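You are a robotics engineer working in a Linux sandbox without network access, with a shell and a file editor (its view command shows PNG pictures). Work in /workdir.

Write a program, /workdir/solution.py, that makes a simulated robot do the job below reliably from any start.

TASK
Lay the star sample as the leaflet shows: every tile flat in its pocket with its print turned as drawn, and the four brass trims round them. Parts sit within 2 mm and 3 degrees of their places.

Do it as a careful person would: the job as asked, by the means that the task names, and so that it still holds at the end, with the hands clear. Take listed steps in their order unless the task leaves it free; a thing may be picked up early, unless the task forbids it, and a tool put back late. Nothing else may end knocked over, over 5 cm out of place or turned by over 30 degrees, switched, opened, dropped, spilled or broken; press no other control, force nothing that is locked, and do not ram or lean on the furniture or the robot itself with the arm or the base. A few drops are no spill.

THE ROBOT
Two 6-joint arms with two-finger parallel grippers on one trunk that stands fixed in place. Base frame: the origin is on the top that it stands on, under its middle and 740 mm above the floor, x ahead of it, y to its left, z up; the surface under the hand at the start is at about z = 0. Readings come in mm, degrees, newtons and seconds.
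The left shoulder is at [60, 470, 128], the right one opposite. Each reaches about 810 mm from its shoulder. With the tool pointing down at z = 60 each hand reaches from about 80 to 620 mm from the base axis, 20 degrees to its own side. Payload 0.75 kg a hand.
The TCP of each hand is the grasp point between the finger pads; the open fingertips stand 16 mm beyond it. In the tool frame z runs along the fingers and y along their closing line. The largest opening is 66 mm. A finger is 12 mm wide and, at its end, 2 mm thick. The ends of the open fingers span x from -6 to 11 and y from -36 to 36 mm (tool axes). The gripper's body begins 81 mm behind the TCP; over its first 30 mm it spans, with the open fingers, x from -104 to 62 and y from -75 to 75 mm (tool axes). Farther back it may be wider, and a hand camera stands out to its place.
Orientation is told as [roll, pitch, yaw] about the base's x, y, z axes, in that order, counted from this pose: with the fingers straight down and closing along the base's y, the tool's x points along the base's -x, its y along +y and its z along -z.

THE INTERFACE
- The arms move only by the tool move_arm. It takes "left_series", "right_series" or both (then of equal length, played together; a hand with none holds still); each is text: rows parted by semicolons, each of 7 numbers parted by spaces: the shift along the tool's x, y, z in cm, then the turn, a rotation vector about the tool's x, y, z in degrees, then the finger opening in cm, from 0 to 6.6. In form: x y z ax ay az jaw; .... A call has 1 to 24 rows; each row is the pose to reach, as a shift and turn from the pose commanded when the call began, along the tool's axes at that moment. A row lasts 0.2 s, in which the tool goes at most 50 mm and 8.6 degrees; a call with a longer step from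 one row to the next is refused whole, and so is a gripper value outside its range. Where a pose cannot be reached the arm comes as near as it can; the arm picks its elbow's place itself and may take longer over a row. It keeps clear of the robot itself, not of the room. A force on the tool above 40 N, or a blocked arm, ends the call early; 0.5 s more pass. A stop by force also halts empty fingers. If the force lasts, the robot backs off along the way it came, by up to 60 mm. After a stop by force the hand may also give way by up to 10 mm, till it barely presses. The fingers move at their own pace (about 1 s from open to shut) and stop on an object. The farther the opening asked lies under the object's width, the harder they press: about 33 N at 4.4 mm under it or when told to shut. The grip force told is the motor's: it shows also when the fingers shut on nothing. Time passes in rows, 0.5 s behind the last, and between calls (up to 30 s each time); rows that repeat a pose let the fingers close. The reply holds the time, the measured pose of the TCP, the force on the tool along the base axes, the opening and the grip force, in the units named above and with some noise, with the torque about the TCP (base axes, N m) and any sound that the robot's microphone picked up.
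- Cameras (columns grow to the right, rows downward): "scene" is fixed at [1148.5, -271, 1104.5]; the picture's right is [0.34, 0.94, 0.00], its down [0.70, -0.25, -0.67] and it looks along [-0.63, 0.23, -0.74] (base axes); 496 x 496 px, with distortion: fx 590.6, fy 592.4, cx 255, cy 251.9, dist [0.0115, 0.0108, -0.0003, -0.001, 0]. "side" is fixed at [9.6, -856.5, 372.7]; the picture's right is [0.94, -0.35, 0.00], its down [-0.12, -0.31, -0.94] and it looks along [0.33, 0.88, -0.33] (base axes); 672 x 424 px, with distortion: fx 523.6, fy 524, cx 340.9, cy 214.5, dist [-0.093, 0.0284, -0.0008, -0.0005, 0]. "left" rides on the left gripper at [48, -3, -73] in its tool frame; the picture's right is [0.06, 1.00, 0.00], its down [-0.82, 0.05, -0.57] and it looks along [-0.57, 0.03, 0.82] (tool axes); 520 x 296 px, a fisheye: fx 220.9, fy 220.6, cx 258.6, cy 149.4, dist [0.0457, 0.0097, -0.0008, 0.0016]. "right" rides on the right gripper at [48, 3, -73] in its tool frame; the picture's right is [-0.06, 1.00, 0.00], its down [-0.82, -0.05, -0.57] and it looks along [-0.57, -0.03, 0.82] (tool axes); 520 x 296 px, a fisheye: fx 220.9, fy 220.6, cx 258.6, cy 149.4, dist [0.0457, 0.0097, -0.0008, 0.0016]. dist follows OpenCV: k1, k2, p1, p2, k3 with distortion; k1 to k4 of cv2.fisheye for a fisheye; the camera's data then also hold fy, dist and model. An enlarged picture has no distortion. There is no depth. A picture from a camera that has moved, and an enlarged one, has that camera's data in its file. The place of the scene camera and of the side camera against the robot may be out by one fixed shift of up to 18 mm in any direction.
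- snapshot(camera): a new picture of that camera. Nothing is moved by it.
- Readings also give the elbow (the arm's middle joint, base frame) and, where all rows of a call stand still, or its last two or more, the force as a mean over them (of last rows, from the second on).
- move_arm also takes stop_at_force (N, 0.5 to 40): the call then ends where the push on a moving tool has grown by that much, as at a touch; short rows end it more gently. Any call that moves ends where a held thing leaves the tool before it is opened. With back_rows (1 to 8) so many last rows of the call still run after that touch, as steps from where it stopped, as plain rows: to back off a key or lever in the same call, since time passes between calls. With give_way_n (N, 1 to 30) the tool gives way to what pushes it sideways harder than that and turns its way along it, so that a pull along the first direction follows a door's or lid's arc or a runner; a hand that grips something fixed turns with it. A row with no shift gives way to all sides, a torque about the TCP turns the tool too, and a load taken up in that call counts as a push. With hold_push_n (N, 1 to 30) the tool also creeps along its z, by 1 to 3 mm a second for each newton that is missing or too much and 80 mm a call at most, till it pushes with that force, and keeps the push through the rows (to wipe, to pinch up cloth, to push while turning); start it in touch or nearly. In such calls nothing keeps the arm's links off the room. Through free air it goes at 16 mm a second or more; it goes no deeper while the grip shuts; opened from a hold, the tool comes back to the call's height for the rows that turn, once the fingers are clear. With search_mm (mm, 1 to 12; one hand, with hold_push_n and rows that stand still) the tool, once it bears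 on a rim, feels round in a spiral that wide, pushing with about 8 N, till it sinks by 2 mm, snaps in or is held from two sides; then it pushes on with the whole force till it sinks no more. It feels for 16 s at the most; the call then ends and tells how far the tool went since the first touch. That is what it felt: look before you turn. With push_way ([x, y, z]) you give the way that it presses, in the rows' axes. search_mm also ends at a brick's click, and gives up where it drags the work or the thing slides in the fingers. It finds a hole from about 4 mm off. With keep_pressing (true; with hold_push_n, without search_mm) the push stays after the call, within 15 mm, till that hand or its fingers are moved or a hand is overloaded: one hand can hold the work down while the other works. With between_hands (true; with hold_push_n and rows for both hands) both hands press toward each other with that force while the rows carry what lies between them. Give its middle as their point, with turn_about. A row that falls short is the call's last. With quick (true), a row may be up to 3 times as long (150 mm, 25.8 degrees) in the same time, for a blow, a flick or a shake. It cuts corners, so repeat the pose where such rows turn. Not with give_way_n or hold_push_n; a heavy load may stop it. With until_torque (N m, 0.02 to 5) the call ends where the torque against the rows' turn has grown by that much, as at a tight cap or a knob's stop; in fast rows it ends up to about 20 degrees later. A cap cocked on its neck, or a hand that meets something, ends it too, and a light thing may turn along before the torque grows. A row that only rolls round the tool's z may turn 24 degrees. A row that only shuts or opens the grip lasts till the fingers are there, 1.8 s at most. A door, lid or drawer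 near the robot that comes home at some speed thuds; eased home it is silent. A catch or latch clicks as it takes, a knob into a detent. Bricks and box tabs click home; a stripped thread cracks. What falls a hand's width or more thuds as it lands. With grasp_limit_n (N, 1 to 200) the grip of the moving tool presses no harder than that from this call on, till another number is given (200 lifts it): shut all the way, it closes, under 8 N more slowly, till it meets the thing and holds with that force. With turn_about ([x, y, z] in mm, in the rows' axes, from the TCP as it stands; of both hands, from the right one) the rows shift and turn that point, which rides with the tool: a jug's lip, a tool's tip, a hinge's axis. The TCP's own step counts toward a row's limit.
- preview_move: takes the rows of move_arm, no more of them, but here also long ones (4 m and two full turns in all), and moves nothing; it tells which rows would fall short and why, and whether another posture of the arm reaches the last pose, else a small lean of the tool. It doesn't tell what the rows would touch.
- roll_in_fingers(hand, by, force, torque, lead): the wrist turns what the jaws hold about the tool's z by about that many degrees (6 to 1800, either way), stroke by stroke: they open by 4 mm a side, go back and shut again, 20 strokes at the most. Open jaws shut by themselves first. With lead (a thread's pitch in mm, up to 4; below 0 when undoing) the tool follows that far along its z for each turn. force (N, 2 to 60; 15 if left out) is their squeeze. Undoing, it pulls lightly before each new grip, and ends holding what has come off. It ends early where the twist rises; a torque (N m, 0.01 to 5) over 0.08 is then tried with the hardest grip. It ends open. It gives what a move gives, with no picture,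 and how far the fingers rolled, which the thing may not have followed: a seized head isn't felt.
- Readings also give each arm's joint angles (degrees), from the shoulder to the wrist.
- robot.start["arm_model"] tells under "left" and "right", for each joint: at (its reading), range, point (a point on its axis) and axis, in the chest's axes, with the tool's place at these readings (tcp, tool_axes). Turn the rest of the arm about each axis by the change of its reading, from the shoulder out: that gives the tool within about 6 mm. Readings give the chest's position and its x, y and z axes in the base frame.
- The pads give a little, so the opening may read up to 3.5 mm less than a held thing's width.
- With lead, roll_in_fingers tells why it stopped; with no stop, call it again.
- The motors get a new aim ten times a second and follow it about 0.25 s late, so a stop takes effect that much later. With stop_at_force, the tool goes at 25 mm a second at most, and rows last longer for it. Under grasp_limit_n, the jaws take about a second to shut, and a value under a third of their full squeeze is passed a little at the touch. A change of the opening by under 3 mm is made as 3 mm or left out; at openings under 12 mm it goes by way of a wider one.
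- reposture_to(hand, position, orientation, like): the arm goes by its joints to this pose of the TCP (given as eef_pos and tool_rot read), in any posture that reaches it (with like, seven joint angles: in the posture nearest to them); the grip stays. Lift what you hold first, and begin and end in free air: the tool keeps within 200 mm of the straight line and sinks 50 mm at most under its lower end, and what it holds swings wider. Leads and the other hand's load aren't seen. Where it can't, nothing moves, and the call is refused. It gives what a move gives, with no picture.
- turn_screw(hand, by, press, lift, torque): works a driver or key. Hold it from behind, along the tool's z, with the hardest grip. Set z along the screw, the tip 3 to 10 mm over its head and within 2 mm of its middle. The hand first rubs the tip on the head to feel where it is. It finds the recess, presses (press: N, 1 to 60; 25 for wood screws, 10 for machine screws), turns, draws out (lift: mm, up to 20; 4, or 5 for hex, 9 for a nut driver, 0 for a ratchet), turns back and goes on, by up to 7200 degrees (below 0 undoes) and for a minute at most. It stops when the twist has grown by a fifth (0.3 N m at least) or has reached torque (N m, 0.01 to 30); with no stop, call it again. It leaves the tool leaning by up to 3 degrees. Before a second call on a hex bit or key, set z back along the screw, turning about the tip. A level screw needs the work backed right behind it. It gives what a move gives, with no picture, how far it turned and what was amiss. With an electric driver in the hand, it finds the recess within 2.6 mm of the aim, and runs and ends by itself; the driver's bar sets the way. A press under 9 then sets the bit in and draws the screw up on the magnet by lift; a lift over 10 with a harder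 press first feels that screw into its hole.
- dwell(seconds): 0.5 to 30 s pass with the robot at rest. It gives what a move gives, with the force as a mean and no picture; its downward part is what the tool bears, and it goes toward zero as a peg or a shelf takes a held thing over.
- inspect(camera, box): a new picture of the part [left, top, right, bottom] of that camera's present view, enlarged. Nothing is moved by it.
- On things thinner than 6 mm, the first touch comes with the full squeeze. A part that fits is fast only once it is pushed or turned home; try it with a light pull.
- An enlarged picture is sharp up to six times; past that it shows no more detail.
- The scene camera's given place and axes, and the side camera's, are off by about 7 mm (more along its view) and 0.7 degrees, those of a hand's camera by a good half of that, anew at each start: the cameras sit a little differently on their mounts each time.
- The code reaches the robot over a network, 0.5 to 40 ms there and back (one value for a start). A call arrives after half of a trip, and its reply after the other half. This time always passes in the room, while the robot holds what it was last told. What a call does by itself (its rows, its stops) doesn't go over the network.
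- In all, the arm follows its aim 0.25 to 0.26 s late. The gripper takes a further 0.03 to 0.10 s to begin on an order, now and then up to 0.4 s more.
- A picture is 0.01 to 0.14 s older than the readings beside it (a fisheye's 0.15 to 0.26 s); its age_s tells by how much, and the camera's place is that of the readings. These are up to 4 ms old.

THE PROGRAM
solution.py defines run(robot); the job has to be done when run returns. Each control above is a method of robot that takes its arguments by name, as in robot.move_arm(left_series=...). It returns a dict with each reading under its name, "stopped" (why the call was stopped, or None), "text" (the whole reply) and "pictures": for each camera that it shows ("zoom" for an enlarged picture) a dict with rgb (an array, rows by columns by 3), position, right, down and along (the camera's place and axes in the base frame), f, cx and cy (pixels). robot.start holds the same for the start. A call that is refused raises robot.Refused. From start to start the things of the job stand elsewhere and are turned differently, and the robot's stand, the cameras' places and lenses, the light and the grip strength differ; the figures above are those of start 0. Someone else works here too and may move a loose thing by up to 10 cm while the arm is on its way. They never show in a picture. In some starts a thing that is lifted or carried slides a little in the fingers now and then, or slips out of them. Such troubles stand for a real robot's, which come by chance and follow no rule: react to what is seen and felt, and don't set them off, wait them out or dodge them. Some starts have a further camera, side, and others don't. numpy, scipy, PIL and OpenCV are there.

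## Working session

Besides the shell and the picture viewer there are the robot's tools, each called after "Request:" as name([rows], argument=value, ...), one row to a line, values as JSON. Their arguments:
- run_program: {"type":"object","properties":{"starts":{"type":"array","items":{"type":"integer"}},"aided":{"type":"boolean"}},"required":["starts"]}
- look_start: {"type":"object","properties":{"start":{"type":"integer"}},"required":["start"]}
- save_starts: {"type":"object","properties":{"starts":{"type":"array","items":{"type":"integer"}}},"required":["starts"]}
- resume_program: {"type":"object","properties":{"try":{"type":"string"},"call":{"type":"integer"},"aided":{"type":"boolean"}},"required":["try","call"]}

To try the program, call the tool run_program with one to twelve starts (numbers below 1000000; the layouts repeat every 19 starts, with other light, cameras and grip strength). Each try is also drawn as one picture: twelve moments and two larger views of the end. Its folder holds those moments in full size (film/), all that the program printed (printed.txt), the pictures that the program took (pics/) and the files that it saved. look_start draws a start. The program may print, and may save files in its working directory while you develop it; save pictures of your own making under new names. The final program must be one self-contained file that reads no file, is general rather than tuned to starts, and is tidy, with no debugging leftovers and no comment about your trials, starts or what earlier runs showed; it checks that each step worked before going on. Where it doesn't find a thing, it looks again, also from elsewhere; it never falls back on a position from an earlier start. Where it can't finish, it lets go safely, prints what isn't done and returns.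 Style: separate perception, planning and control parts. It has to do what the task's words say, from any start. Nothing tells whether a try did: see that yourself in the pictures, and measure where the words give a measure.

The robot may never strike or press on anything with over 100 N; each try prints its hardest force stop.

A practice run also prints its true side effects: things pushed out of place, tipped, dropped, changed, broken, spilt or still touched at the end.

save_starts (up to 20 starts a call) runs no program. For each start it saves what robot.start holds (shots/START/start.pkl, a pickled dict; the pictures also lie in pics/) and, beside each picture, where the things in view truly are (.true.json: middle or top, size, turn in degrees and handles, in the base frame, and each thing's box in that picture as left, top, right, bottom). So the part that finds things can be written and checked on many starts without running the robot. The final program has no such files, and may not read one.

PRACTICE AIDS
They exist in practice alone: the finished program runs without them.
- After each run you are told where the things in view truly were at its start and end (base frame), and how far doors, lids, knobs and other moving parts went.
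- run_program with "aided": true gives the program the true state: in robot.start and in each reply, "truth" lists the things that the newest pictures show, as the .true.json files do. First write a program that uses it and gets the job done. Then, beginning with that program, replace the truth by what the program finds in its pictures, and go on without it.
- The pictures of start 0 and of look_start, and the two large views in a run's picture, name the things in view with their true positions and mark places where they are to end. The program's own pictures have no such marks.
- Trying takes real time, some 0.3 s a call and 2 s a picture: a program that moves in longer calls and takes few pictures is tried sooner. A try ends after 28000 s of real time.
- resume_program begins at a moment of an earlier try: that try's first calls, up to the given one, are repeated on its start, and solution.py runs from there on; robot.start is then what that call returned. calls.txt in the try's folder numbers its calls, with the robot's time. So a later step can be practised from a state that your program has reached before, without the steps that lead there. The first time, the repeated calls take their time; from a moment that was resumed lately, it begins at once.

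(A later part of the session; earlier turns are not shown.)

View /workdir/runs/003_start0/film.png

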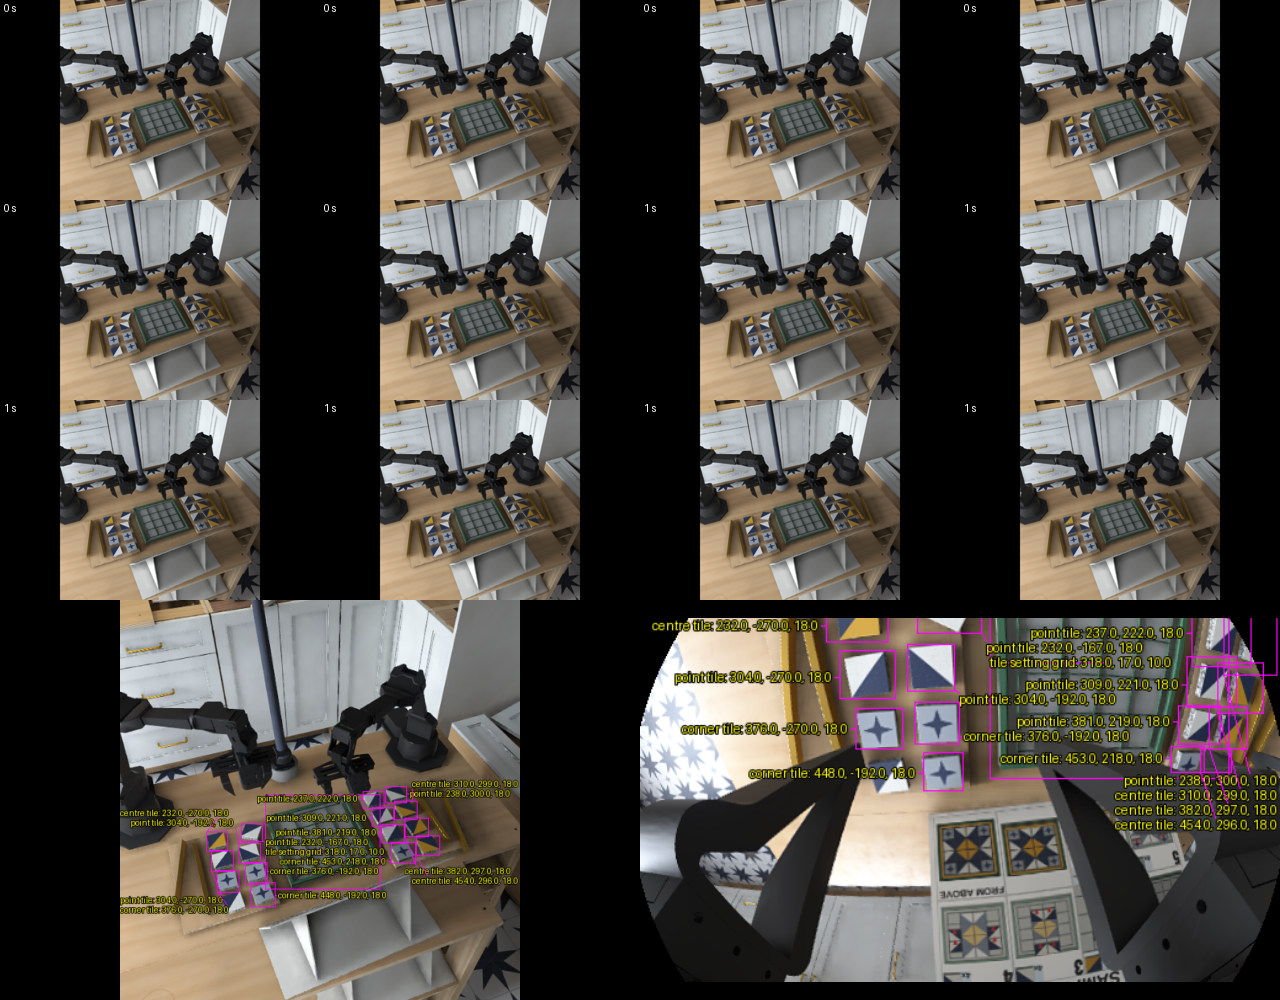

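View /workdir/runs/003_start0/leaf_side.png

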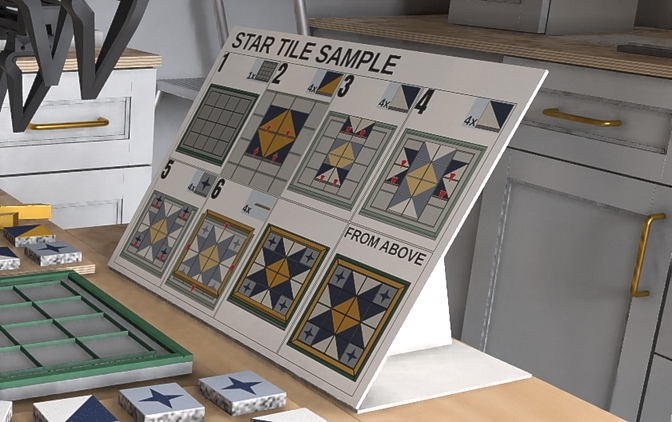

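View /workdir/runs/003_start0/leaf_right.png

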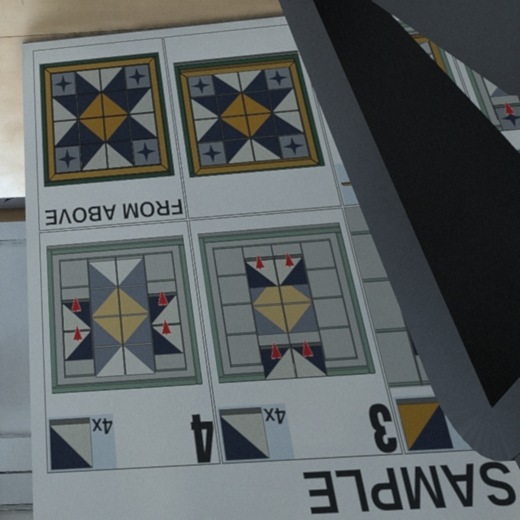

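View /workdir/runs/003_start0/grid_side.png

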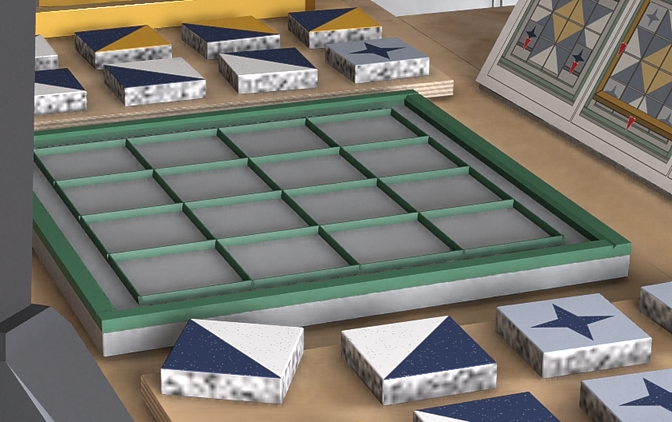

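View /workdir/runs/003_start0/grid_left.png

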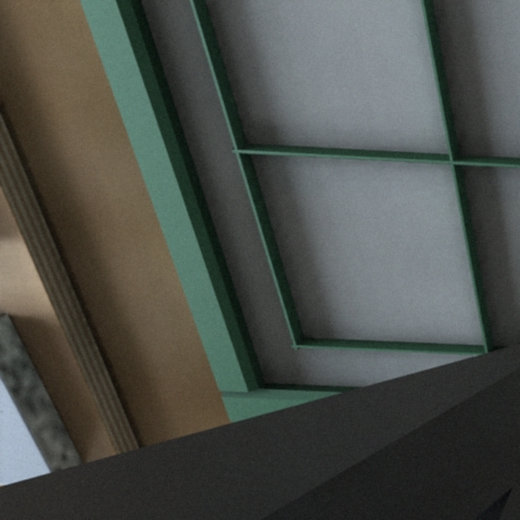

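View /workdir/runs/003_start0/trim_side.png

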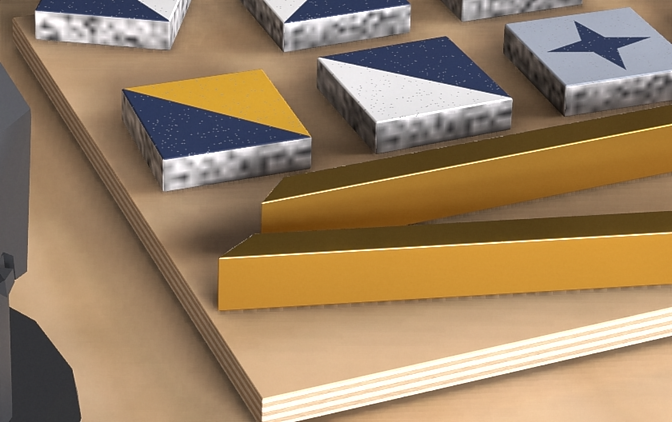

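View /workdir/runs/003_start0/grid_scene.png

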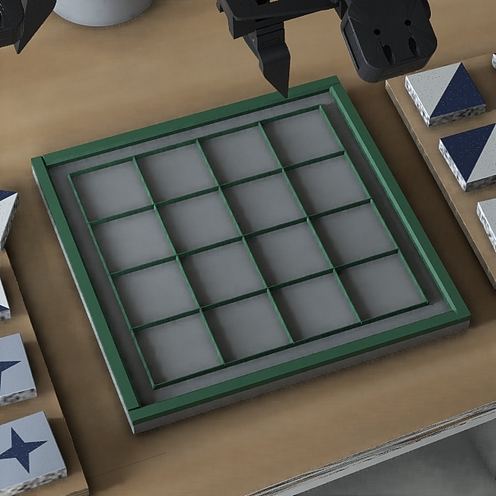

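```bash
cd /workdir; mkdir -p dev; cat > dev/base.py <<'EOF'
import numpy as np, cv2, json, pickle, time
from scipy.spatial.transform import Rotation as Rot
R0 = np.diag([-1.0, 1.0, -1.0])
def rpy(r): return Rot.from_euler('xyz', r, degrees=True).as_matrix() @ R0
def to_rpy(R): return Rot.from_matrix(R @ R0).as_euler('xyz', degrees=True)
class Rec:
    def __init__(s, robot):
        s.robot = robot; s.log = [('start', {}, s.strip(robot.start), None)]; s.start = robot.start; s.Refused = robot.Refused; s.tag = None
    def strip(s, r):
        d = dict(r); d['pictures'] = {c: {k: v for k, v in p.items() if k != 'rgb'} for c, p in r.get('pictures', {}).items()}
        return d
    def __getattr__(s, name):
        def f(**kw):
            r = getattr(s.robot, name)(**kw)
            s.log.append((name, kw, s.strip(r), s.tag)); return r
        return f
    def save(s): pickle.dump(s.log, open('log.pkl', 'wb'))
class Arm:
    def __init__(s, robot, side):
        s.robot, s.side = robot, side; s.read(robot.start); s.cp, s.cR = s.p.copy(), s.R.copy(); s.jaw = 66.
    def read(s, r):
        s.r = r; s.p = np.array(r[s.side + '_eef_pos']); s.R = rpy(r[s.side + '_tool_rot']); s.F = np.array(r[s.side + '_contact_force']); s.w = r[s.side + '_grip_width']
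    def rows(s, poses, **kw):
        txt = []
        for p, R in poses:
            d = s.cR.T @ (p - s.cp) / 10; a = np.degrees(Rot.from_matrix(s.cR.T @ R).as_rotvec())
            txt.append(' '.join('%.4f' % v for v in (*d, *a, s.jaw / 10)))
        r = s.robot.move_arm(**{s.side + '_series': '; '.join(txt)}, **kw)
        s.cp, s.cR = np.array(poses[-1][0], float), poses[-1][1]; s.read(r); return r
    def go(s, p, R=None, step=30., hold=1, **kw):
        p = np.array(p, float); R = s.cR if R is None else R
        w = Rot.from_matrix(s.cR.T @ R).as_rotvec()
        n = int(max(1, np.ceil(np.linalg.norm(p - s.cp) / step), np.ceil(np.degrees(np.linalg.norm(w)) / 8)))
        P = [(s.cp + (p - s.cp) * k / n, s.cR @ Rot.from_rotvec(w * k / n).as_matrix()) for k in range(1, n + 1)]
        P += [P[-1]] * hold
        for i in range(0, len(P), 24): r = s.rows(P[i:i + 24], **kw)
        return r
    def show(s, tag=''):
        print(tag, s.side, 't', s.r['t'], 'cmd', s.cp.round(1), to_rpy(s.cR).round(1), 'err', (s.p - s.cp).round(1), (to_rpy(s.R) - to_rpy(s.cR)).round(1), 'F', s.F, 'q', s.r[s.side + '_joint angles'], s.w, s.r['stopped'] or '')
EOF
cat > dev/e1.py <<'EOF'
def run(robot):
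    rb = Rec(robot); t0 = time.time()
    L, R = Arm(rb, 'left'), Arm(rb, 'right')
    try:
        R.go([300, -330, 200], rpy([0, 0, 0])); R.show()
        def pics(a, tag, full=False):
            rb.tag = tag
            if full: rb.snapshot(camera=a.side)
            rb.inspect(camera=a.side, box=[110, 0, 410, 296]); rb.tag = None
        for p, y in [([300, 60, 150], 0), ([280, 20, 110], 0), ([320, 60, 80], 0), ([300, 40, 110], -45), ([300, 60, 110], -90), ([320, 20, 110], -180), ([320, 20, 110], -90), ([320, 20, 110], 0), ([320, 20, 110], 90), ([320, 20, 70], 0)]:
            L.go(p, rpy([0, 0, y])); L.show(); pics(L, 'grid', True)
        rb.inspect(camera='left', box=[0, 0, 520, 296])
        rb.inspect(camera='left', box=[170, 60, 350, 150])
        print('small steps', time.time() - t0)
        for ax in range(3):
            for sg, n in ((1, 8), (-1, 16), (1, 8)):
                for k in range(n):
                    d = np.zeros(3); d[ax] = sg * 1.0
                    L.go(L.cp + d, hold=0); L.show('ax%d' % ax)
        print('done', time.time() - t0)
        L.go([300, 260, 150]); L.show(); pics(L, 'board', True)
        L.go([300, 380, 150]); L.show(); pics(L, 'board', True)
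        L.go([300, 380, 90], rpy([0, 0, 90])); L.show(); pics(L, 'board', True)
    finally:
        rb.save()
EOF
cat dev/base.py dev/e1.py > solution.py
```

```text
(no output)
```

Request:
run_program(starts=[0], aided=true)

```text
start 0: the program ran to its end; ended at 101 s after 138 calls; force stops 0; side effects: none; picture: runs/004_start0/film.png
truly, at the start (base frame, mm): tile setting grid middle [318.0, 17.0, 10.0], turned -90.0 degrees; point tile middle [237.0, 222.0, 18.0], turned 179.0 degrees; point tile middle [309.0, 221.0, 18.0], turned 0.0 degrees; point tile middle [381.0, 219.0, 18.0], turned 176.0 degrees; corner tile middle [453.0, 218.0, 18.0], turned 1.0 degrees; point tile middle [238.0, 300.0, 18.0], turned -91.0 degrees; centre tile middle [310.0, 299.0, 18.0], turned 91.0 degrees; centre tile middle [382.0, 297.0, 18.0], turned -177.0 degrees; centre tile middle [454.0, 296.0, 18.0], turned 87.0 degrees; point tile middle [232.0, -167.0, 18.0], turned -30.0 degrees; point tile middle [304.0, -192.0, 18.0], turned 89.0 degrees; corner tile middle [376.0, -192.0, 18.0], turned 178.0 degrees; corner tile middle [448.0, -192.0, 18.0], turned 92.0 degrees; centre tile middle [232.0, -270.0, 18.0], turned 177.0 degrees; point tile middle [304.0, -270.0, 18.0], turned 180.0 degrees; corner tile middle [376.0, -270.0, 18.0], turned 87.0 degrees
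truly, at the end (base frame, mm): tile setting grid middle [318.0, 17.0, 10.0], turned -90.0 degrees; point tile middle [237.0, 222.0, 18.0], turned 179.0 degrees; point tile middle [309.0, 221.0, 18.0], turned 0.0 degrees; point tile middle [381.0, 219.0, 18.0], turned 176.0 degrees; corner tile middle [453.0, 218.0, 18.0], turned 1.0 degrees; point tile middle [238.0, 300.0, 18.0], turned -91.0 degrees; centre tile middle [310.0, 299.0, 18.0], turned 91.0 degrees; centre tile middle [382.0, 297.0, 18.0], turned -177.0 degrees; centre tile middle [454.0, 296.0, 18.0], turned 87.0 degrees; point tile middle [232.0, -167.0, 18.0], turned -30.0 degrees; point tile middle [304.0, -192.0, 18.0], turned 89.0 degrees; corner tile middle [376.0, -192.0, 18.0], turned 178.0 degrees; corner tile middle [448.0, -192.0, 18.0], turned 92.0 degrees; centre tile middle [232.0, -270.0, 18.0], turned 177.0 degrees; point tile middle [304.0, -270.0, 18.0], turned 180.0 degrees; corner tile middle [376.0, -270.0, 18.0], turned 87.0 degrees
0.2] 65.9 
ax2 left t 85.3 cmd [320.  20.  66.] [0. 0. 0.] err [ 0.1 -1.6  0.6] [ 0.1 -0.1  0.1] F [ 0.2 -1.4  1.1] q [60.1, 37.1, 0.0, 65.4, -0.1, 77.6, 60.2] 65.9 
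ax2 left t 86.0 cmd [320.  20.  65.] [0. 0. 0.] err [ 0.5 -2.1  1.4] [-0.1 -0.2  0.1] F [ 1.4 -3.3  2.1] q [60.1, 37.1, 0.0, 65.4, -0.1, 77.4, 60.2] 65.9 
ax2 left t 86.7 cmd [320.  20.  64.] [0. 0. 0.] err [ 0.4 -1.6  0.6] [-0.  -0.1  0.1] F [ 2.1 -2.5  0.9] q [60.1, 37.1, 0.0, 65.8, -0.1, 77.0, 60.2] 65.9 
ax2 left t 87.4 cmd [320.  20.  63.] [0. 0. 0.] err [ 0.6 -2.   1.5] [-0.1 -0.2  0.1] F [ 0.1 -1.6  1.2] q [60.1, 37.1, 0.0, 65.8, -0.1, 76.9, 60.2] 65.9 
ax2 left t 88.1 cmd [320.  20.  62.] [0. 0. 0.] err [ 0.6 -2.   2.4] [-0.1 -0.2  0.1] F [ 0.9 -0.9  1.3] q [60.1, 37.1, 0.0, 65.8, -0.1, 76.9, 60.2] 65.9 
ax2 left t 88.8 cmd [320.  20.  63.] [0. 0. 0.] err [ 0.6 -1.9  1.3] [-0.1 -0.2  0.1] F [ 1.  -1.7  1.3] q [60.1, 37.1, 0.0, 65.8, -0.1, 76.9, 60.2] 65.9 
ax2 left t 89.6 cmd [320.  20.  64.] [0. 0. 0.] err [ 0.4 -1.5  0.2] [-0.  -0.1  0.1] F [-0.7  0.4  0.2] q [60.1, 37.1, 0.0, 65.9, -0.1, 77.0, 60.2] 65.9 
ax2 left t 90.3 cmd [320.  20.  65.] [0. 0. 0.] err [ 0.4 -1.5 -0.8] [-0.  -0.1  0.1] F [ 0.6 -1.   0.1] q [60.1, 37.1, 0.0, 65.9, -0.1, 77.0, 60.2] 65.9 
ax2 left t 91.0 cmd [320.  20.  66.] [0. 0. 0.] err [ 0.3 -1.2 -1.8] [ 0.1 -0.1  0.1] F [ 0.9 -1.8  0.6] q [60.1, 37.1, 0.0, 65.9, -0.1, 77.1, 60.2] 65.9 
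ax2 left t 91.7 cmd [320.  20.  67.] [0. 0. 0.] err [-0.1 -0.6 -2.8] [0.2 0.  0.1] F [ 1.7 -2.5  0. ] q [60.1, 37.1, 0.0, 65.9, -0.1, 77.2, 60.2] 65.9 
ax2 left t 92.4 cmd [320.  20.  68.] [0. 0. 0.] err [-0.7  0.4 -3.9] [0.4 0.1 0.1] F [ 0.9  0.9 -0.9] q [60.1, 37.1, 0.0, 65.9, -0.1, 77.5, 60.2] 65.9 
ax2 left t 93.1 cmd [320.  20.  69.] [0. 0. 0.] err [-1.2  1.3 -4.4] [0.8 0.3 0.2] F [-1.7  3.4 -2.1] q [60.1, 37.1, 0.0, 65.8, -0.1, 77.9, 60.2] 65.9 
ax2 left t 93.8 cmd [320.  20.  70.] [0. 0. 0.] err [-1.2  1.3 -5.2] [0.8 0.3 0.2] F [-1.3  1.4 -1.1] q [60.1, 37.1, 0.0, 65.8, -0.1, 77.9, 60.2] 65.9 
done 68.84928631782532
 left t 96.3 cmd [300. 260. 150.] [0. 0. 0.] err [ 1.1 -3.9 -0.4] [-0.3  0.   0.1] F [ 2.8 -3.5  0.4] q [41.5, -5.0, 0.0, 111.0, 0.2, 73.8, 41.4] 65.9 
 left t 97.9 cmd [300. 380. 150.] [0. 0. 0.] err [ 0.1 -3.  -0.9] [-0.7 -0.1  0.2] F [ 3.7 -2.3  0.5] q [20.7, -17.2, 0.0, 123.4, 0.6, 73.6, 20.7] 65.9 
 left t 101.0 cmd [300. 380.  90.] [ 0.  0. 90.] err [ 1.5 -2.5  2.3] [-0.6  1.  -0.3] F [-0.2  0.6  1.6] q [20.3, -13.0, 0.0, 131.2, 0.9, 60.9, 109.5] 65.9
```

```bash
cd /workdir; head -60 runs/004_start0/printed.txt | cut -c1-190; ls runs/004_start0/pics | grep png | tr '\n' ' '; cat runs/004_start0/pics/02[0-9]_zoom.json
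```

```text
 right t 2.0 cmd [ 300. -330.  200.] [-0.  0.  0.] err [-0.2  2.  -0.6] [ 0.   0.2 -0.2] F [2.6 2.1 1.9] q [30.6, -14.8, 0.0, 111.3, 0.1, 83.6, 30.7] 65.9 
 left t 3.3 cmd [300.  60. 150.] [ 0.  0. -0.] err [ 1.4 -1.  -5.1] [ 0.5  0.4 -0.2] F [ 3.5 -6.2  0.8] q [59.5, 24.9, 0.0, 71.0, 0.1, 84.7, 59.3] 65.9 
 left t 4.4 cmd [280.  20. 110.] [0. 0. 0.] err [-2.1  1.5  2.7] [ 0.1  0.1 -0.3] F [-2.7  5.9 -0.9] q [64.1, 30.2, 0.0, 68.3, 0.1, 81.6, 63.8] 65.9 
 left t 5.8 cmd [320.  60.  80.] [0. 0. 0.] err [-3.4 -0.9 -4.7] [0.5 0.4 0. ] F [ 4.  -6.2 -1.6] q [58.0, 29.4, 0.0, 77.1, 0.1, 74.2, 58.0] 65.9 
 left t 7.7 cmd [300.  40. 110.] [  0.   0. -45.] err [ 0.   4.  -8.1] [0.5 1.1 0.7] F [-1.   1.6 -1.2] q [60.7, 29.3, 0.0, 72.0, -0.1, 79.9, 16.3] 65.9 
 left t 9.6 cmd [300.  60. 110.] [  0.   0. -90.] err [-1.6 -2.  -6.7] [-0.1  0.5  0.2] F [ 3.9 -6.5 -0.2] q [60.0, 26.0, 0.0, 77.2, -0.2, 77.3, -29.8] 65.9 
 left t 12.8 cmd [320.  20. 110.] [   0.    0. -180.] err [-0.4  1.9  1.3] [0.1 0.2 0.4] F [-3.8  6.7 -2.4] q [60.0, 34.4, 0.0, 61.5, -0.2, 83.9, -119.7] 65.9 
 left t 15.9 cmd [320.  20. 110.] [  0.   0. -90.] err [-0.4  1.9  3.1] [ 0.1  0.2 -0.5] F [-3.9  5.8 -1.8] q [60.0, 34.7, 0.0, 60.6, -0.2, 84.8, -30.6] 65.9 
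 left t 19.1 cmd [320.  20. 110.] [-0.  0.  0.] err [ 0.8 -0.6  1.5] [-0.1 -0.3 -0.5] F [ 0.3 -1.7  0.1] q [60.0, 35.1, 0.0, 60.3, -0.1, 84.4, 59.4] 65.9 
 left t 22.2 cmd [320.  20. 110.] [ 0.  0. 90.] err [ 0.5  0.3 -0.2] [-0.1 -0.1 -0.4] F [-1.   1.3 -0.7] q [60.0, 35.1, 0.0, 60.6, -0.1, 84.3, 149.5] 65.9 
 left t 25.3 cmd [320.  20.  70.] [0. 0. 0.] err [ 0.6 -1.5  5.6] [-0.5 -0.4  0.4] F [ 0.8 -0.7  2.1] q [60.0, 36.2, 0.0, 65.2, 0.0, 78.0, 60.4] 65.9 
small steps 25.49322247505188
ax0 left t 26.1 cmd [321.  20.  70.] [0. 0. 0.] err [-0.3 -1.7  4. ] [-0.4 -0.3  0.3] F [-2.3  2.9  0.9] q [60.0, 36.4, 0.0, 65.2, 0.0, 77.9, 60.3] 65.9 
ax0 left t 26.8 cmd [322.  20.  70.] [0. 0. 0.] err [-1.3 -1.6  3.9] [-0.3 -0.2  0.2] F [-3.1  2.5 -0.7] q [60.0, 36.4, 0.0, 65.2, 0.0, 78.0, 60.1] 65.9 
ax0 left t 27.5 cmd [323.  20.  70.] [0. 0. 0.] err [-2.4 -1.   3.2] [-0.2 -0.2  0.1] F [-3.2  4.2  0.8] q [60.0, 36.5, 0.0, 65.2, 0.0, 78.1, 60.0] 65.9 
ax0 left t 28.2 cmd [324.  20.  70.] [0. 0. 0.] err [-2.8 -0.5  2.4] [-0.1 -0.1  0.1] F [-3.8  4.8 -0.4] q [59.9, 36.6, 0.0, 65.2, 0.0, 78.1, 60.0] 65.9 
ax0 left t 28.9 cmd [325.  20.  70.] [0. 0. 0.] err [-2.4 -0.7  1.7] [-0.  -0.1  0.1] F [-4.   6.  -1.5] q [59.8, 36.9, 0.0, 64.8, 0.0, 78.2, 59.8] 65.9 
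ax0 left t 29.7 cmd [326.  20.  70.] [0. 0. 0.] err [-2.9 -0.6  2. ] [-0.  -0.1  0.1] F [-3.4  6.5 -1.2] q [59.7, 36.9, 0.0, 64.7, 0.0, 78.3, 59.8] 65.9 
ax0 left t 30.4 cmd [327.  20.  70.] [0. 0. 0.] err [-2.7 -1.2  1.2] [-0.  -0.1  0.1] F [-4.9  6.4 -0.7] q [59.6, 37.2, 0.0, 64.4, 0.0, 78.4, 59.7] 65.9 
ax0 left t 31.1 cmd [328.  20.  70.] [0. 0. 0.] err [-2.9 -0.4  1.1] [-0.  -0.1  0.1] F [-2.1  4.2 -0.1] q [59.5, 37.2, 0.0, 64.4, 0.0, 78.4, 59.6] 65.9 
ax0 left t 31.8 cmd [327.  20.  70.] [0. 0. 0.] err [-1.8 -0.1  1.2] [-0.   0.   0.2] F [-2.9  4.9 -0.8] q [59.5, 37.2, 0.0, 64.4, 0.0, 78.5, 59.6] 65.9 
ax0 left t 32.5 cmd [326.  20.  70.] [0. 0. 0.] err [-0.8 -0.1  1.2] [-0.   0.   0.2] F [-0.8  0.2  0.3] q [59.5, 37.2, 0.0, 64.4, 0.0, 78.5, 59.6] 65.9 
ax0 left t 33.2 cmd [325.  20.  70.] [0. 0. 0.] err [ 0.3 -0.1  1.1] [-0.   0.   0.2] F [ 0.8 -0.3  1.1] q [59.5, 37.2, 0.0, 64.4, 0.0, 78.5, 59.6] 65.9 
ax0 left t 34.0 cmd [324.  20.  70.] [0. 0. 0.] err [ 0.8  0.6 -1.2] [0.1 0.  0.2] F [ 2.8 -4.9 -1.1] q [59.5, 37.2, 0.0, 64.8, 0.0, 78.2, 59.6] 65.9 
ax0 left t 34.7 cmd [323.  20.  70.] [0. 0. 0.] err [ 1.8  0.6 -1.4] [0.1 0.  0.2] F [ 2.4 -4.6  1.1] q [59.5, 37.2, 0.0, 64.9, 0.0, 78.1, 59.6] 65.9 
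ax0 left t 35.4 cmd [322.  20.  70.] [0. 0. 0.] err [ 2.7  0.6 -1.4] [0.1 0.  0.2] F [ 3.5 -4.3  1.2] q [59.5, 37.2, 0.0, 64.9, 0.0, 78.1, 59.6] 65.9 
ax0 left t 36.1 cmd [321.  20.  70.] [0. 0. 0.] err [ 3.2  1.2 -2.7] [0.2 0.1 0.2] F [ 2.9 -5.2  0.6] q [59.5, 37.2, 0.0, 65.1, 0.0, 78.0, 59.6] 65.9 
ax0 left t 36.8 cmd [320.  20.  70.] [0. 0. 0.] err [ 3.6  1.9 -4. ] [0.4 0.2 0.2] F [ 3.6 -5.6 -0.4] q [59.6, 37.2, 0.0, 65.4, 0.0, 77.9, 59.7] 65.9 
ax0 left t 37.5 cmd [319.  20.  70.] [0. 0. 0.] err [ 3.   2.9 -6.6] [0.6 0.4 0.2] F [ 4.3 -6.  -1. ] q [59.6, 37.2, 0.0, 65.9, 0.0, 77.7, 59.8] 65.9 
ax0 left t 38.2 cmd [318.  20.  70.] [0. 0. 0.] err [ 3.8  2.9 -6.6] [0.6 0.4 0.2] F [ 4.1 -6.1 -0.7] q [59.6, 37.1, 0.0, 66.0, 0.0, 77.6, 59.8] 65.9 
ax0 left t 38.9 cmd [317.  20.  70.] [0. 0. 0.] err [ 3.   2.8 -8.2] [0.7 0.4 0.2] F [ 5.  -6.3  0. ] q [59.8, 37.1, 0.0, 66.4, 0.0, 77.4, 60.0] 65.9 
ax0 left t 39.6 cmd [316.  20.  70.] [0. 0. 0.] err [ 3.1  2.3 -8. ] [0.7 0.4 0.2] F [ 3.  -2.6 -1.5] q [59.9, 37.0, 0.0, 66.4, 0.0, 77.4, 60.1] 65.9 
ax0 left t 40.5 cmd [315.  20.  70.] [0. 0. 0.] err [ 3.1  1.9 -7.9] [0.7 0.4 0.2] F [ 3.2 -3.3 -1.2] q [60.0, 37.0, 0.0, 66.4, 0.0, 77.4, 60.2] 65.9 
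ax0 left t 41.2 cmd [314.  20.  70.] [0. 0. 0.] err [ 3.2  1.4 -8.2] [0.7 0.4 0.2] F [ 4.5 -6.6 -0.4] q [60.1, 37.0, 0.0, 66.5, 0.0, 77.3, 60.3] 65.9 
ax0 left t 41.9 cmd [313.  20.  70.] [0. 0. 0.] err [ 3.3  1.3 -8.2] [0.6 0.4 0.3] F [ 3.4 -6.3 -0.9] q [60.3, 36.9, 0.0, 66.7, 0.0, 77.2, 60.5] 65.9 
ax0 left t 42.6 cmd [312.  20.  70.] [0. 0. 0.] err [ 2.8  2.  -7.9] [0.7 0.4 0.3] F [ 4.4 -6.9 -0.6] q [60.4, 36.6, 0.0, 67.2, 0.0, 76.9, 60.6] 65.9 
ax0 left t 43.3 cmd [313.  20.  70.] [0. 0. 0.] err [ 1.6  2.2 -7.9] [0.7 0.4 0.3] F [ 1.7 -2.8 -0.9] q [60.4, 36.6, 0.0, 67.3, 0.0, 77.0, 60.6] 65.9 
ax0 left t 44.0 cmd [314.  20.  70.] [0. 0. 0.] err [ 0.4  2.4 -7.7] [0.7 0.4 0.3] F [ 0.4  0.9 -1.2] q [60.4, 36.5, 0.0, 67.3, 0.0, 77.1, 60.6] 65.9 
ax0 left t 44.7 cmd [315.  20.  70.] [0. 0. 0.] err [-0.6  2.3 -7.5] [0.7 0.4 0.3] F [-0.5  0.5 -0.6] q [60.4, 36.5, 0.0, 67.2, 0.0, 77.1, 60.6] 65.9 
ax0 left t 45.5 cmd [316.  20.  70.] [0. 0. 0.] err [-1.4  2.2 -6.5] [0.7 0.4 0.3] F [-2.   1.9 -1.7] q [60.4, 36.5, 0.0, 67.1, 0.0, 77.3, 60.6] 65.9 
ax0 left t 46.2 cmd [317.  20.  70.] [0. 0. 0.] err [-2.   1.2 -5.1] [0.5 0.3 0.3] F [-2.1  3.3 -1.5] q [60.4, 36.5, 0.0, 66.8, 0.0, 77.3, 60.6] 65.9 
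ax0 left t 46.9 cmd [318.  20.  70.] [0. 0. 0.] err [-2.6  0.9 -3.8] [0.4 0.2 0.3] F [-2.2  4.  -1.6] q [60.4, 36.5, 0.0, 66.6, 0.0, 77.4, 60.6] 65.9 
ax0 left t 47.6 cmd [319.  20.  70.] [0. 0. 0.] err [-3.6  0.9 -3.7] [0.4 0.3 0.3] F [-2.3  3.2 -0.8] q [60.4, 36.5, 0.0, 66.6, 0.0, 77.5, 60.6] 65.9 
ax0 left t 48.3 cmd [320.  20.  70.] [0. 0. 0.] err [-3.9  0.9 -3.6] [0.4 0.3 0.2] F [-2.8  3.8 -1.7] q [60.3, 36.5, 0.0, 66.5, 0.0, 77.5, 60.4] 65.9 
ax1 left t 49.0 cmd [320.  21.  70.] [0. 0. 0.] err [-3.9  0.2 -3.4] [0.5 0.3 0.2] F [-1.6  1.9 -1.4] q [60.3, 36.5, 0.0, 66.5, 0.0, 77.6, 60.4] 65.9 
ax1 left t 49.7 cmd [320.  22.  70.] [0. 0. 0.] err [-3.  -0.7 -3.3] [0.4 0.2 0.2] F [ 1.4 -3.2  0.5] q [60.2, 36.5, 0.0, 66.5, 0.0, 77.5, 60.3] 65.9 
ax1 left t 50.4 cmd [320.  23.  70.] [0. 0. 0.] err [-2.8 -1.7 -3.2] [0.4 0.2 0.1] F [ 1.4 -3.6 -0.2] q [60.2, 36.5, 0.0, 66.5, 0.0, 77.5, 60.3] 65.9 
ax1 left t 51.1 cmd [320.  24.  70.] [0. 0. 0.] err [-2.1 -1.9 -3.7] [0.4 0.2 0.1] F [ 2.1 -5.3  0.5] q [60.1, 36.5, 0.0, 66.6, 0.0, 77.4, 60.2] 65.9 
ax1 left t 51.9 cmd [320.  25.  70.] [0. 0. 0.] err [-2.4 -1.9 -5.6] [0.6 0.3 0.1] F [ 2.3 -6.4 -0.1] q [60.0, 36.5, 0.0, 67.0, 0.0, 77.2, 60.1] 65.9 
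ax1 left t 52.6 cmd [320.  26.  70.] [0. 0. 0.] err [-2.4 -2.8 -5.6] [0.6 0.3 0.1] F [ 4.4 -6.   0.1] q [60.0, 36.5, 0.0, 67.0, 0.0, 77.2, 60.1] 65.9 
ax1 left t 53.3 cmd [320.  27.  70.] [0. 0. 0.] err [-2.4 -2.1 -7.8] [0.8 0.4 0.1] F [ 2.8 -6.9 -1.4] q [60.0, 36.4, 0.0, 67.5, 0.0, 77.0, 60.0] 65.9 
ax1 left t 54.0 cmd [320.  28.  70.] [0. 0. 0.] err [-2.6 -1.1 -6.9] [0.8 0.4 0.1] F [ 4.3 -7.1 -1.1] q [59.9, 36.0, 0.0, 68.0, 0.0, 76.8, 59.9] 65.9 
ax1 left t 54.7 cmd [320.  27.  70.] [0. 0. 0.] err [-2.7  0.1 -6.8] [0.8 0.4 0.1] F [-0.5 -0.5 -1.2] q [59.9, 36.0, 0.0, 68.1, 0.0, 76.9, 59.9] 65.9 
ax1 left t 55.4 cmd [320.  26.  70.] [0. 0. 0.] err [-2.7  1.4 -6.7] [0.9 0.4 0.1] F [-0.8  1.7 -2.3] q [59.9, 36.0, 0.0, 68.0, 0.0, 77.0, 59.9] 65.9 
ax1 left t 56.1 cmd [320.  25.  70.] [0. 0. 0.] err [-2.2  1.4 -4.7] [0.7 0.3 0.1] F [-1.6  2.7 -1.2] q [59.9, 36.0, 0.0, 67.7, 0.0, 77.2, 59.9] 65.9 
ax1 left t 56.8 cmd [320.  24.  70.] [0. 0. 0.] err [-2.   1.9 -3.5] [0.7 0.3 0.1] F [-1.6  2.4 -2.2] q [59.8, 36.0, 0.0, 67.5, 0.0, 77.3, 59.9] 65.9 
ax1 left t 57.5 cmd [320.  23.  70.] [0. 0. 0.] err [-0.9  1.5 -1.6] [0.4 0.1 0.1] F [-2.1  5.1 -0.4] q [59.8, 36.0, 0.0, 67.1, 0.0, 77.4, 59.9] 65.9 
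ax1 left t 58.2 cmd [320.  22.  70.] [0. 0. 0.] err [-0.6  1.7 -0.1] [0.3 0.1 0.1] F [-3.2  5.2 -1.3] q [59.8, 36.0, 0.0, 66.8, 0.0, 77.5, 59.9] 65.9 
ax1 left t 59.0 cmd [320.  21.  70.] [0. 0. 0.] err [-0.1  1.9  2. ] [0.1 0.  0.1] F [-3.5  5.7 -1.6] q [59.8, 36.0, 0.0, 66.4, 0.0, 77.8, 59.9] 65.9 
ax1 left t 59.7 cmd [320.  20.  70.] [0. 0. 0.] err [0.2 2.6 3. ] [0.1 0.  0.1] F [-3.8  6.3 -1. ] q [59.8, 36.0, 0.0, 66.1, 0.0, 78.0, 59.9] 65.9 
000_left.png 000_right.png 000_scene.png 000_side.png 003_left.png 004_zoom.png 006_left.png 007_zoom.png 010_left.png 011_zoom.png 013_left.png 014_zoom.png 016_left.png 017_zoom.png 020_left.png 021_zoom.png 023_left.png 024_zoom.png 027_left.png 028_zoom.png 030_left.png 031_zoom.png 034_left.png 035_zoom.png 036_zoom.png 037_zoom.png 147_left.png 148_zoom.png 151_left.png 152_zoom.png 154_left.png 155_zoom.png {"position": [367.2, 25.4, 185.8], "right": [0.0658, -0.9979, -0.0003], "down": [-0.8188, -0.0542, 0.5715], "along": [-0.5703, -0.0374, -0.8206], "f": 281.3, "cx": 256.5, "cy": 263.1, "age_s": 0.224}{"position": [317.3, 69.3, 187.3], "right": [0.9987, 0.0502, 0.0022], "down": [0.04, -0.8204, 0.5704], "along": [0.0305, -0.5696, -0.8214], "f": 281.3, "cx": 256.5, "cy": 263.1, "age_s": 0.248}{"position": [273.1, 17.4, 185.2], "right": [-0.0502, 0.9987, -0.0007], "down": [0.8142, 0.0412, 0.5792], "along": [0.5785, 0.0286, -0.8152], "f": 281.3, "cx": 256.5, "cy": 263.1, "age_s": 0.228}
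```

```bash
cd /workdir; python3 -c "
import cv2, numpy as np
d='runs/004_start0/pics/'
ims=[cv2.imread(d+n+'_zoom.png') for n in ['004','011','017','035','036','037','148','152','155']]
print([i.shape for i in ims])
ims=[cv2.copyMakeBorder(i,0,520-i.shape[0],0,520-i.shape[1],0) for i in ims]
cv2.imwrite('view/a.png',np.vstack([np.hstack(ims[r*3:r*3+3]) for r in range(3)]))
"; cat runs/004_start0/pics/03[567]_zoom.json
```

```text
[(520, 520, 3), (520, 520, 3), (520, 520, 3), (520, 520, 3), (520, 520, 3), (520, 520, 3), (520, 520, 3), (520, 520, 3), (520, 520, 3)]
{"position": [272.9, 15.8, 149.7], "right": [-0.0668, 0.9978, -0.0076], "down": [0.8124, 0.0588, 0.5802], "along": [0.5793, 0.0327, -0.8145], "f": 281.3, "cx": 256.5, "cy": 263.1, "age_s": 0.246}{"position": [272.9, 15.8, 149.7], "right": [-0.0668, 0.9978, -0.0076], "down": [0.8124, 0.0588, 0.5802], "along": [0.5793, 0.0327, -0.8145], "f": 121.2, "cx": 259.8, "cy": 259.8, "age_s": 0.223}{"position": [272.9, 15.8, 149.7], "right": [-0.0668, 0.9978, -0.0076], "down": [0.8124, 0.0587, 0.5802], "along": [0.5793, 0.0327, -0.8145], "f": 577.5, "cx": 255.4, "cy": 388.6, "age_s": 0.233}
```

View /workdir/view/a.png

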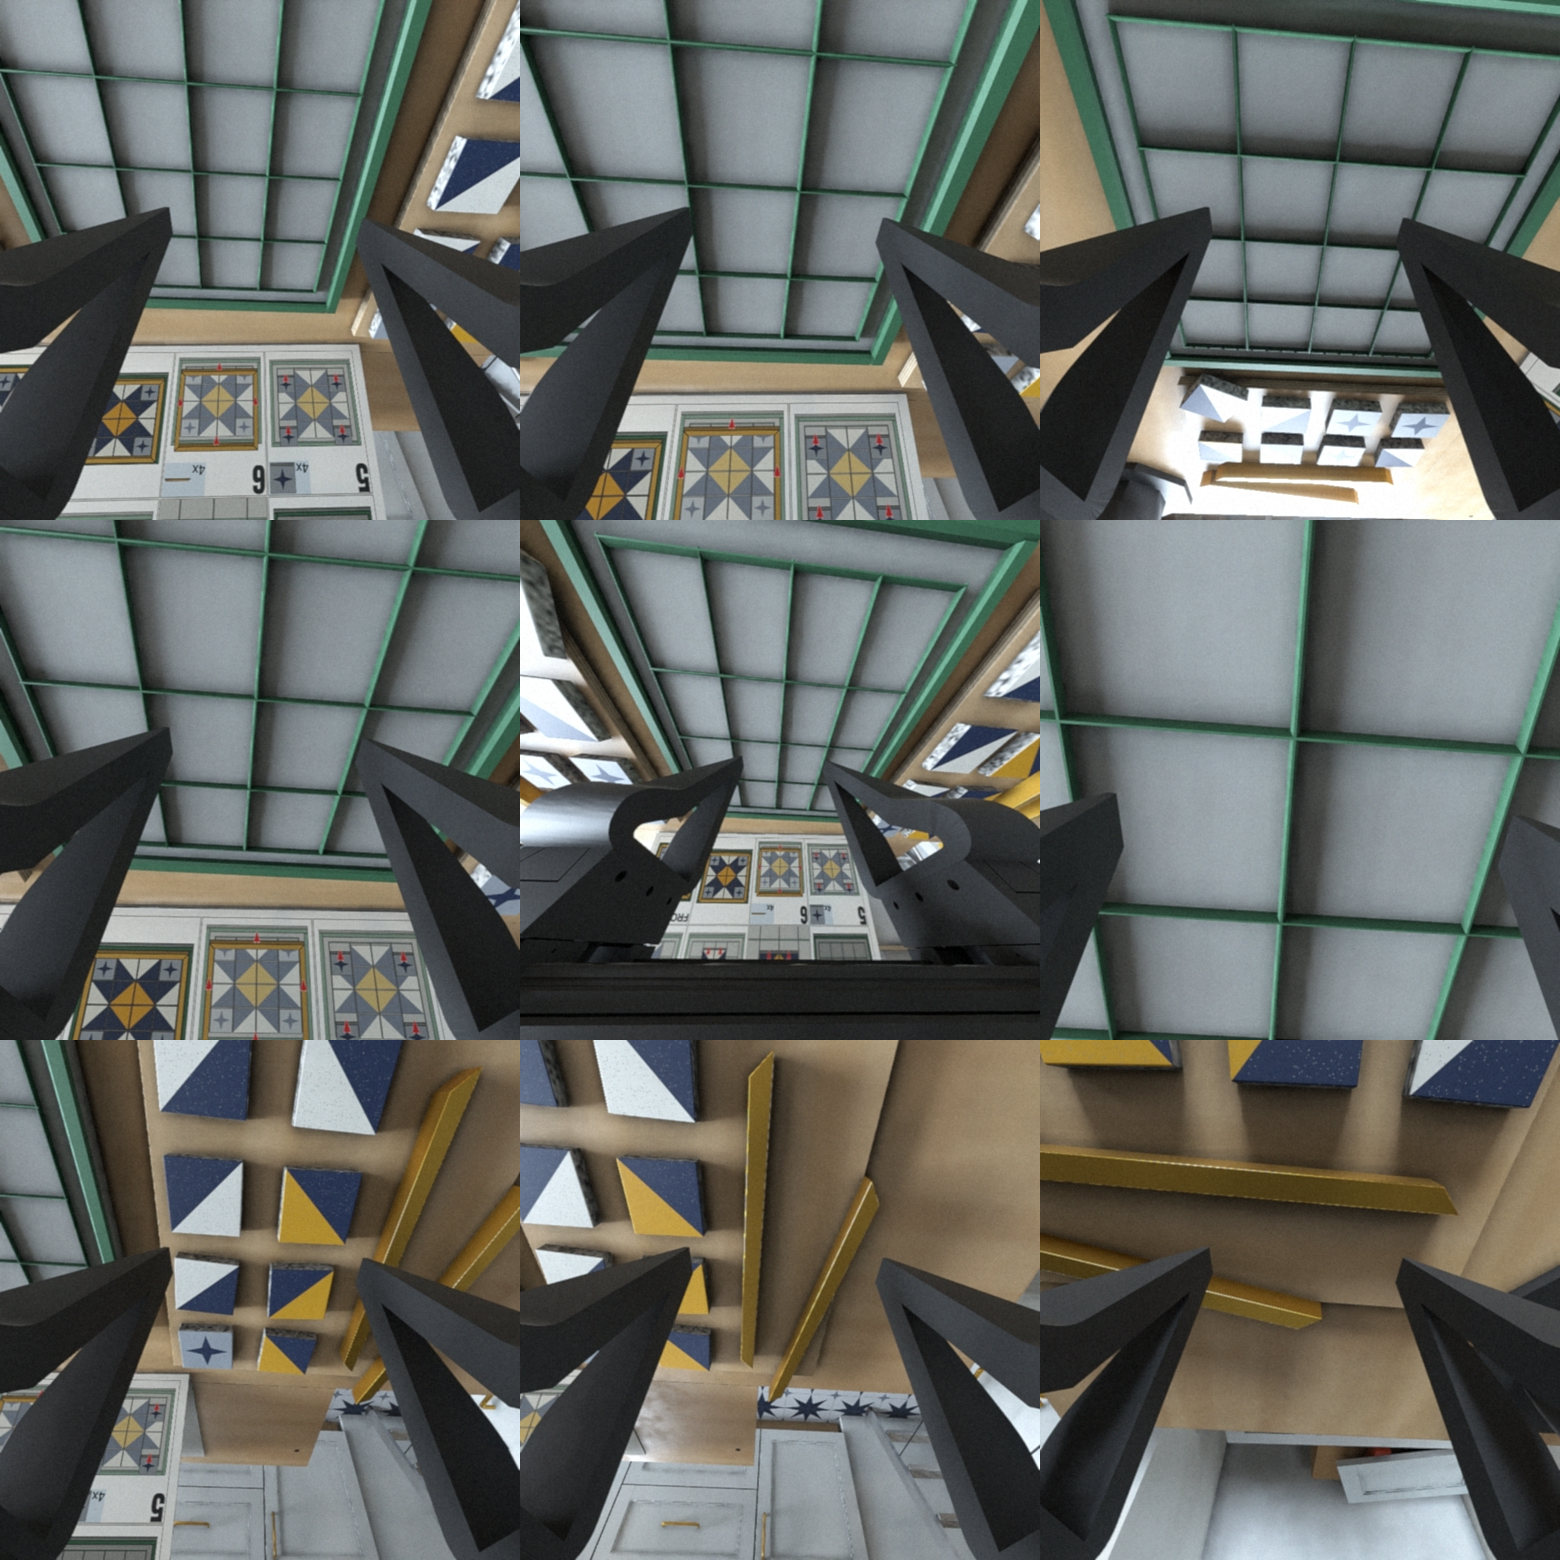

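```bash
cd /workdir; cat > dev/kin.py <<'EOF'
class Kin:
    USED = [0, 1, 3, 4, 5, 6]
    def __init__(s, start, side):
        m = start['arm_model'][side]; u = s.USED
        s.at = np.array(m['at'])[u]; s.lim = np.array(m['range'])[u]
        s.axis = np.array(m['axis'])[u]; s.axis /= np.linalg.norm(s.axis, axis=1)[:, None]
        chest = np.array(start['chest position']).round()
        s.point = np.array(m['point'])[u] + chest; s.tcp = np.array(m['tcp']) + chest
        s.R = Rot.from_matrix(np.array(m['tool_axes']).T).as_matrix()
    def fk(s, q, jac=False):
        R, t = np.eye(3), np.zeros(3); ax, pt = [], []
        Rs = Rot.from_rotvec(s.axis * np.radians(q - s.at)[:, None]).as_matrix()
        for a, p, Rj in zip(s.axis, s.point, Rs):
            ax.append(R @ a); pt.append(R @ p + t)
            t = t + R @ (p - Rj @ p); R = R @ Rj
        P = R @ s.tcp + t
        if not jac: return P, R @ s.R
        ax = np.array(ax)
        return P, R @ s.R, np.vstack([np.cross(ax, P - np.array(pt)).T * np.pi / 180, ax.T])
    def ik(s, p, R, q):
        q = np.array(q, float)
        for _ in range(40):
            P, Rq, J = s.fk(q, True)
            e = np.r_[p - P, np.degrees(Rot.from_matrix(R @ Rq.T).as_rotvec())]
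            if np.abs(e).max() < 1e-3: break
            d = np.linalg.solve(J.T @ J + 1e-4 * np.eye(6), J.T @ e)
            q += d * min(1, 15 / np.abs(d).max())
        return q
EOF
cat dev/base.py dev/kin.py > dev/lib0.py; cd dev; python3 -c "
from lib0 import *
np.set_printoptions(precision=2,suppress=True,linewidth=200)
log=pickle.load(open('../runs/004_start0/log.pkl','rb'))
K=Kin(log[0][2],'left')
n=0
for name,kw,r,tag in log:
    if name=='move_arm' and 'left_series' in kw:
        n+=1
        q=np.array(r['left_joint angles'])[K.USED]
        q2=K.ik(np.array(r['left_eef_pos']),rpy(r['left_tool_rot']),q)
        P,R=K.fk(q)
        if n<12 or n>105: print(q,q2-q,P-r['left_eef_pos'],to_rpy(R)-r['left_tool_rot'], r['chest position'])
print(K.point, K.tcp, np.linalg.norm(np.diff(K.point,axis=0),axis=1), np.linalg.norm(K.tcp-K.point[4]))
print(K.fk(np.array([60.0, 36.2, 65.2, 0.0, 78.0, 60.4]),True)[2])
"
```

```text
[59.5 24.9 71.   0.1 84.7 59.3] [ 0.03  0.02 -0.1   0.03  0.14 -0.03] [ 0.37  0.1  -0.34] [-0.04 -0.06  0.06] [0.0, 0.0, 128.0]
[64.1 30.2 68.3  0.1 81.6 63.8] [-0.03  0.02  0.08 -0.01 -0.04 -0.09] [-0.21 -0.32  0.63] [-0.06 -0.02  0.06] [0.0, 0.0, 128.0]
[58.  29.4 77.1  0.1 74.2 58. ] [-0.02 -0.03  0.05  0.02 -0.05 -0.1 ] [-0.05 -0.08 -0.02] [0.04 0.   0.07] [0.0, 0.0, 128.0]
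[60.7 29.3 72.  -0.1 79.9 16.3] [-0.03  0.05 -0.05 -0.06  0.05  0.05] [-0.41 -0.17  0.18] [-0.07 -0.03 -0.07] [0.0, 0.0, 128.0]
[ 60.   26.   77.2  -0.2  77.3 -29.8] [ 0.01  0.13 -0.19  0.01  0.1   0.01] [-0.12  0.52  0.08] [ 0.03 -0.02  0.  ] [0.0, 0.0, 128.0]
[  60.    34.4   61.5   -0.2   83.9 -119.7] [-0.03  0.05 -0.06  0.04  0.01  0.04] [-0.23  0.08  0.09] [-0.02  0.03 -0.08] [0.0, 0.0, 128.0]
[ 60.   34.7  60.6  -0.2  84.8 -30.6] [-0.01 -0.02  0.1  -0.01 -0.    0.06] [ 0.06 -0.39  0.27] [ 0.03 -0.06 -0.07] [0.0, 0.0, 128.0]
[60.  35.1 60.3 -0.1 84.4 59.4] [ 0.01 -0.03  0.01 -0.07  0.01  0.08] [-0.06 -0.1  -0.19] [-0.03  0.06 -0.06] [0.0, 0.0, 128.0]
[ 60.   35.1  60.6  -0.1  84.3 149.5] [-0.03  0.01 -0.03 -0.01  0.02  0.04] [-0.29 -0.12 -0.05] [ 0.01  0.01 -0.06] [0.0, 0.0, 128.0]
[60.  36.2 65.2  0.  78.  60.4] [ 0.04 -0.03  0.13 -0.06 -0.1   0.01] [ 0.26 -0.09  0.37] [-0.03  0.05  0.05] [0.0, 0.0, 128.0]
[60.  36.4 65.2  0.  77.9 60.3] [ 0.03 -0.    0.03 -0.02  0.   -0.01] [ 0.24 -0.03  0.15] [-0.04  0.    0.05] [0.0, 0.0, 128.0]
[60.1 37.1 65.8 -0.1 77.9 60.2] [-0.03  0.   -0.02  0.    0.09  0.05] [-0.08 -0.31 -0.06] [-0.06 -0.04 -0.07] [0.0, 0.0, 128.0]
[ 41.5  -5.  111.    0.2  73.8  41.4] [-0.07  0.02  0.    0.07  0.02  0.01] [-0.03 -0.16  0.12] [ 0.02 -0.08 -0.1 ] [0.0, 0.0, 128.0]
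[ 20.7 -17.2 123.4   0.6  73.6  20.7] [-0.01 -0.   -0.04  0.06 -0.05 -0.04] [-0.28  0.29 -0.23] [0.09 0.06 0.01] [0.0, 0.0, 128.0]
[ 20.3 -13.  131.2   0.9  60.9 109.5] [ 0.09  0.09 -0.08 -0.01 -0.03  0.12] [-0.33  0.52  0.04] [ 0.01  0.   -0.03] [0.0, 0.0, 128.0]
[[ 60.  470.   80. ]
 [ 60.  470.  128. ]
 [176.3 307.1 359.3]
 [290.8 146.8 393.5]
 [348.1  66.6 410.6]
 [346.5  68.5 305.9]] [345.2  70.2 210.9] [ 48.   305.88 199.94 100.04 104.73] 199.75349809202342
[[-7.88 -0.45 -2.26 -2.95 -1.74  0.  ]
 [-4.55  0.79  3.91 -1.7   3.02  0.  ]
 [-0.   -9.1  -5.17 -0.   -0.04 -0.  ]
 [ 0.    0.87  0.87 -0.49  0.87 -0.01]
 [ 0.    0.5   0.5   0.85  0.5   0.01]
 [-1.    0.   -0.    0.2   0.    1.  ]]
```

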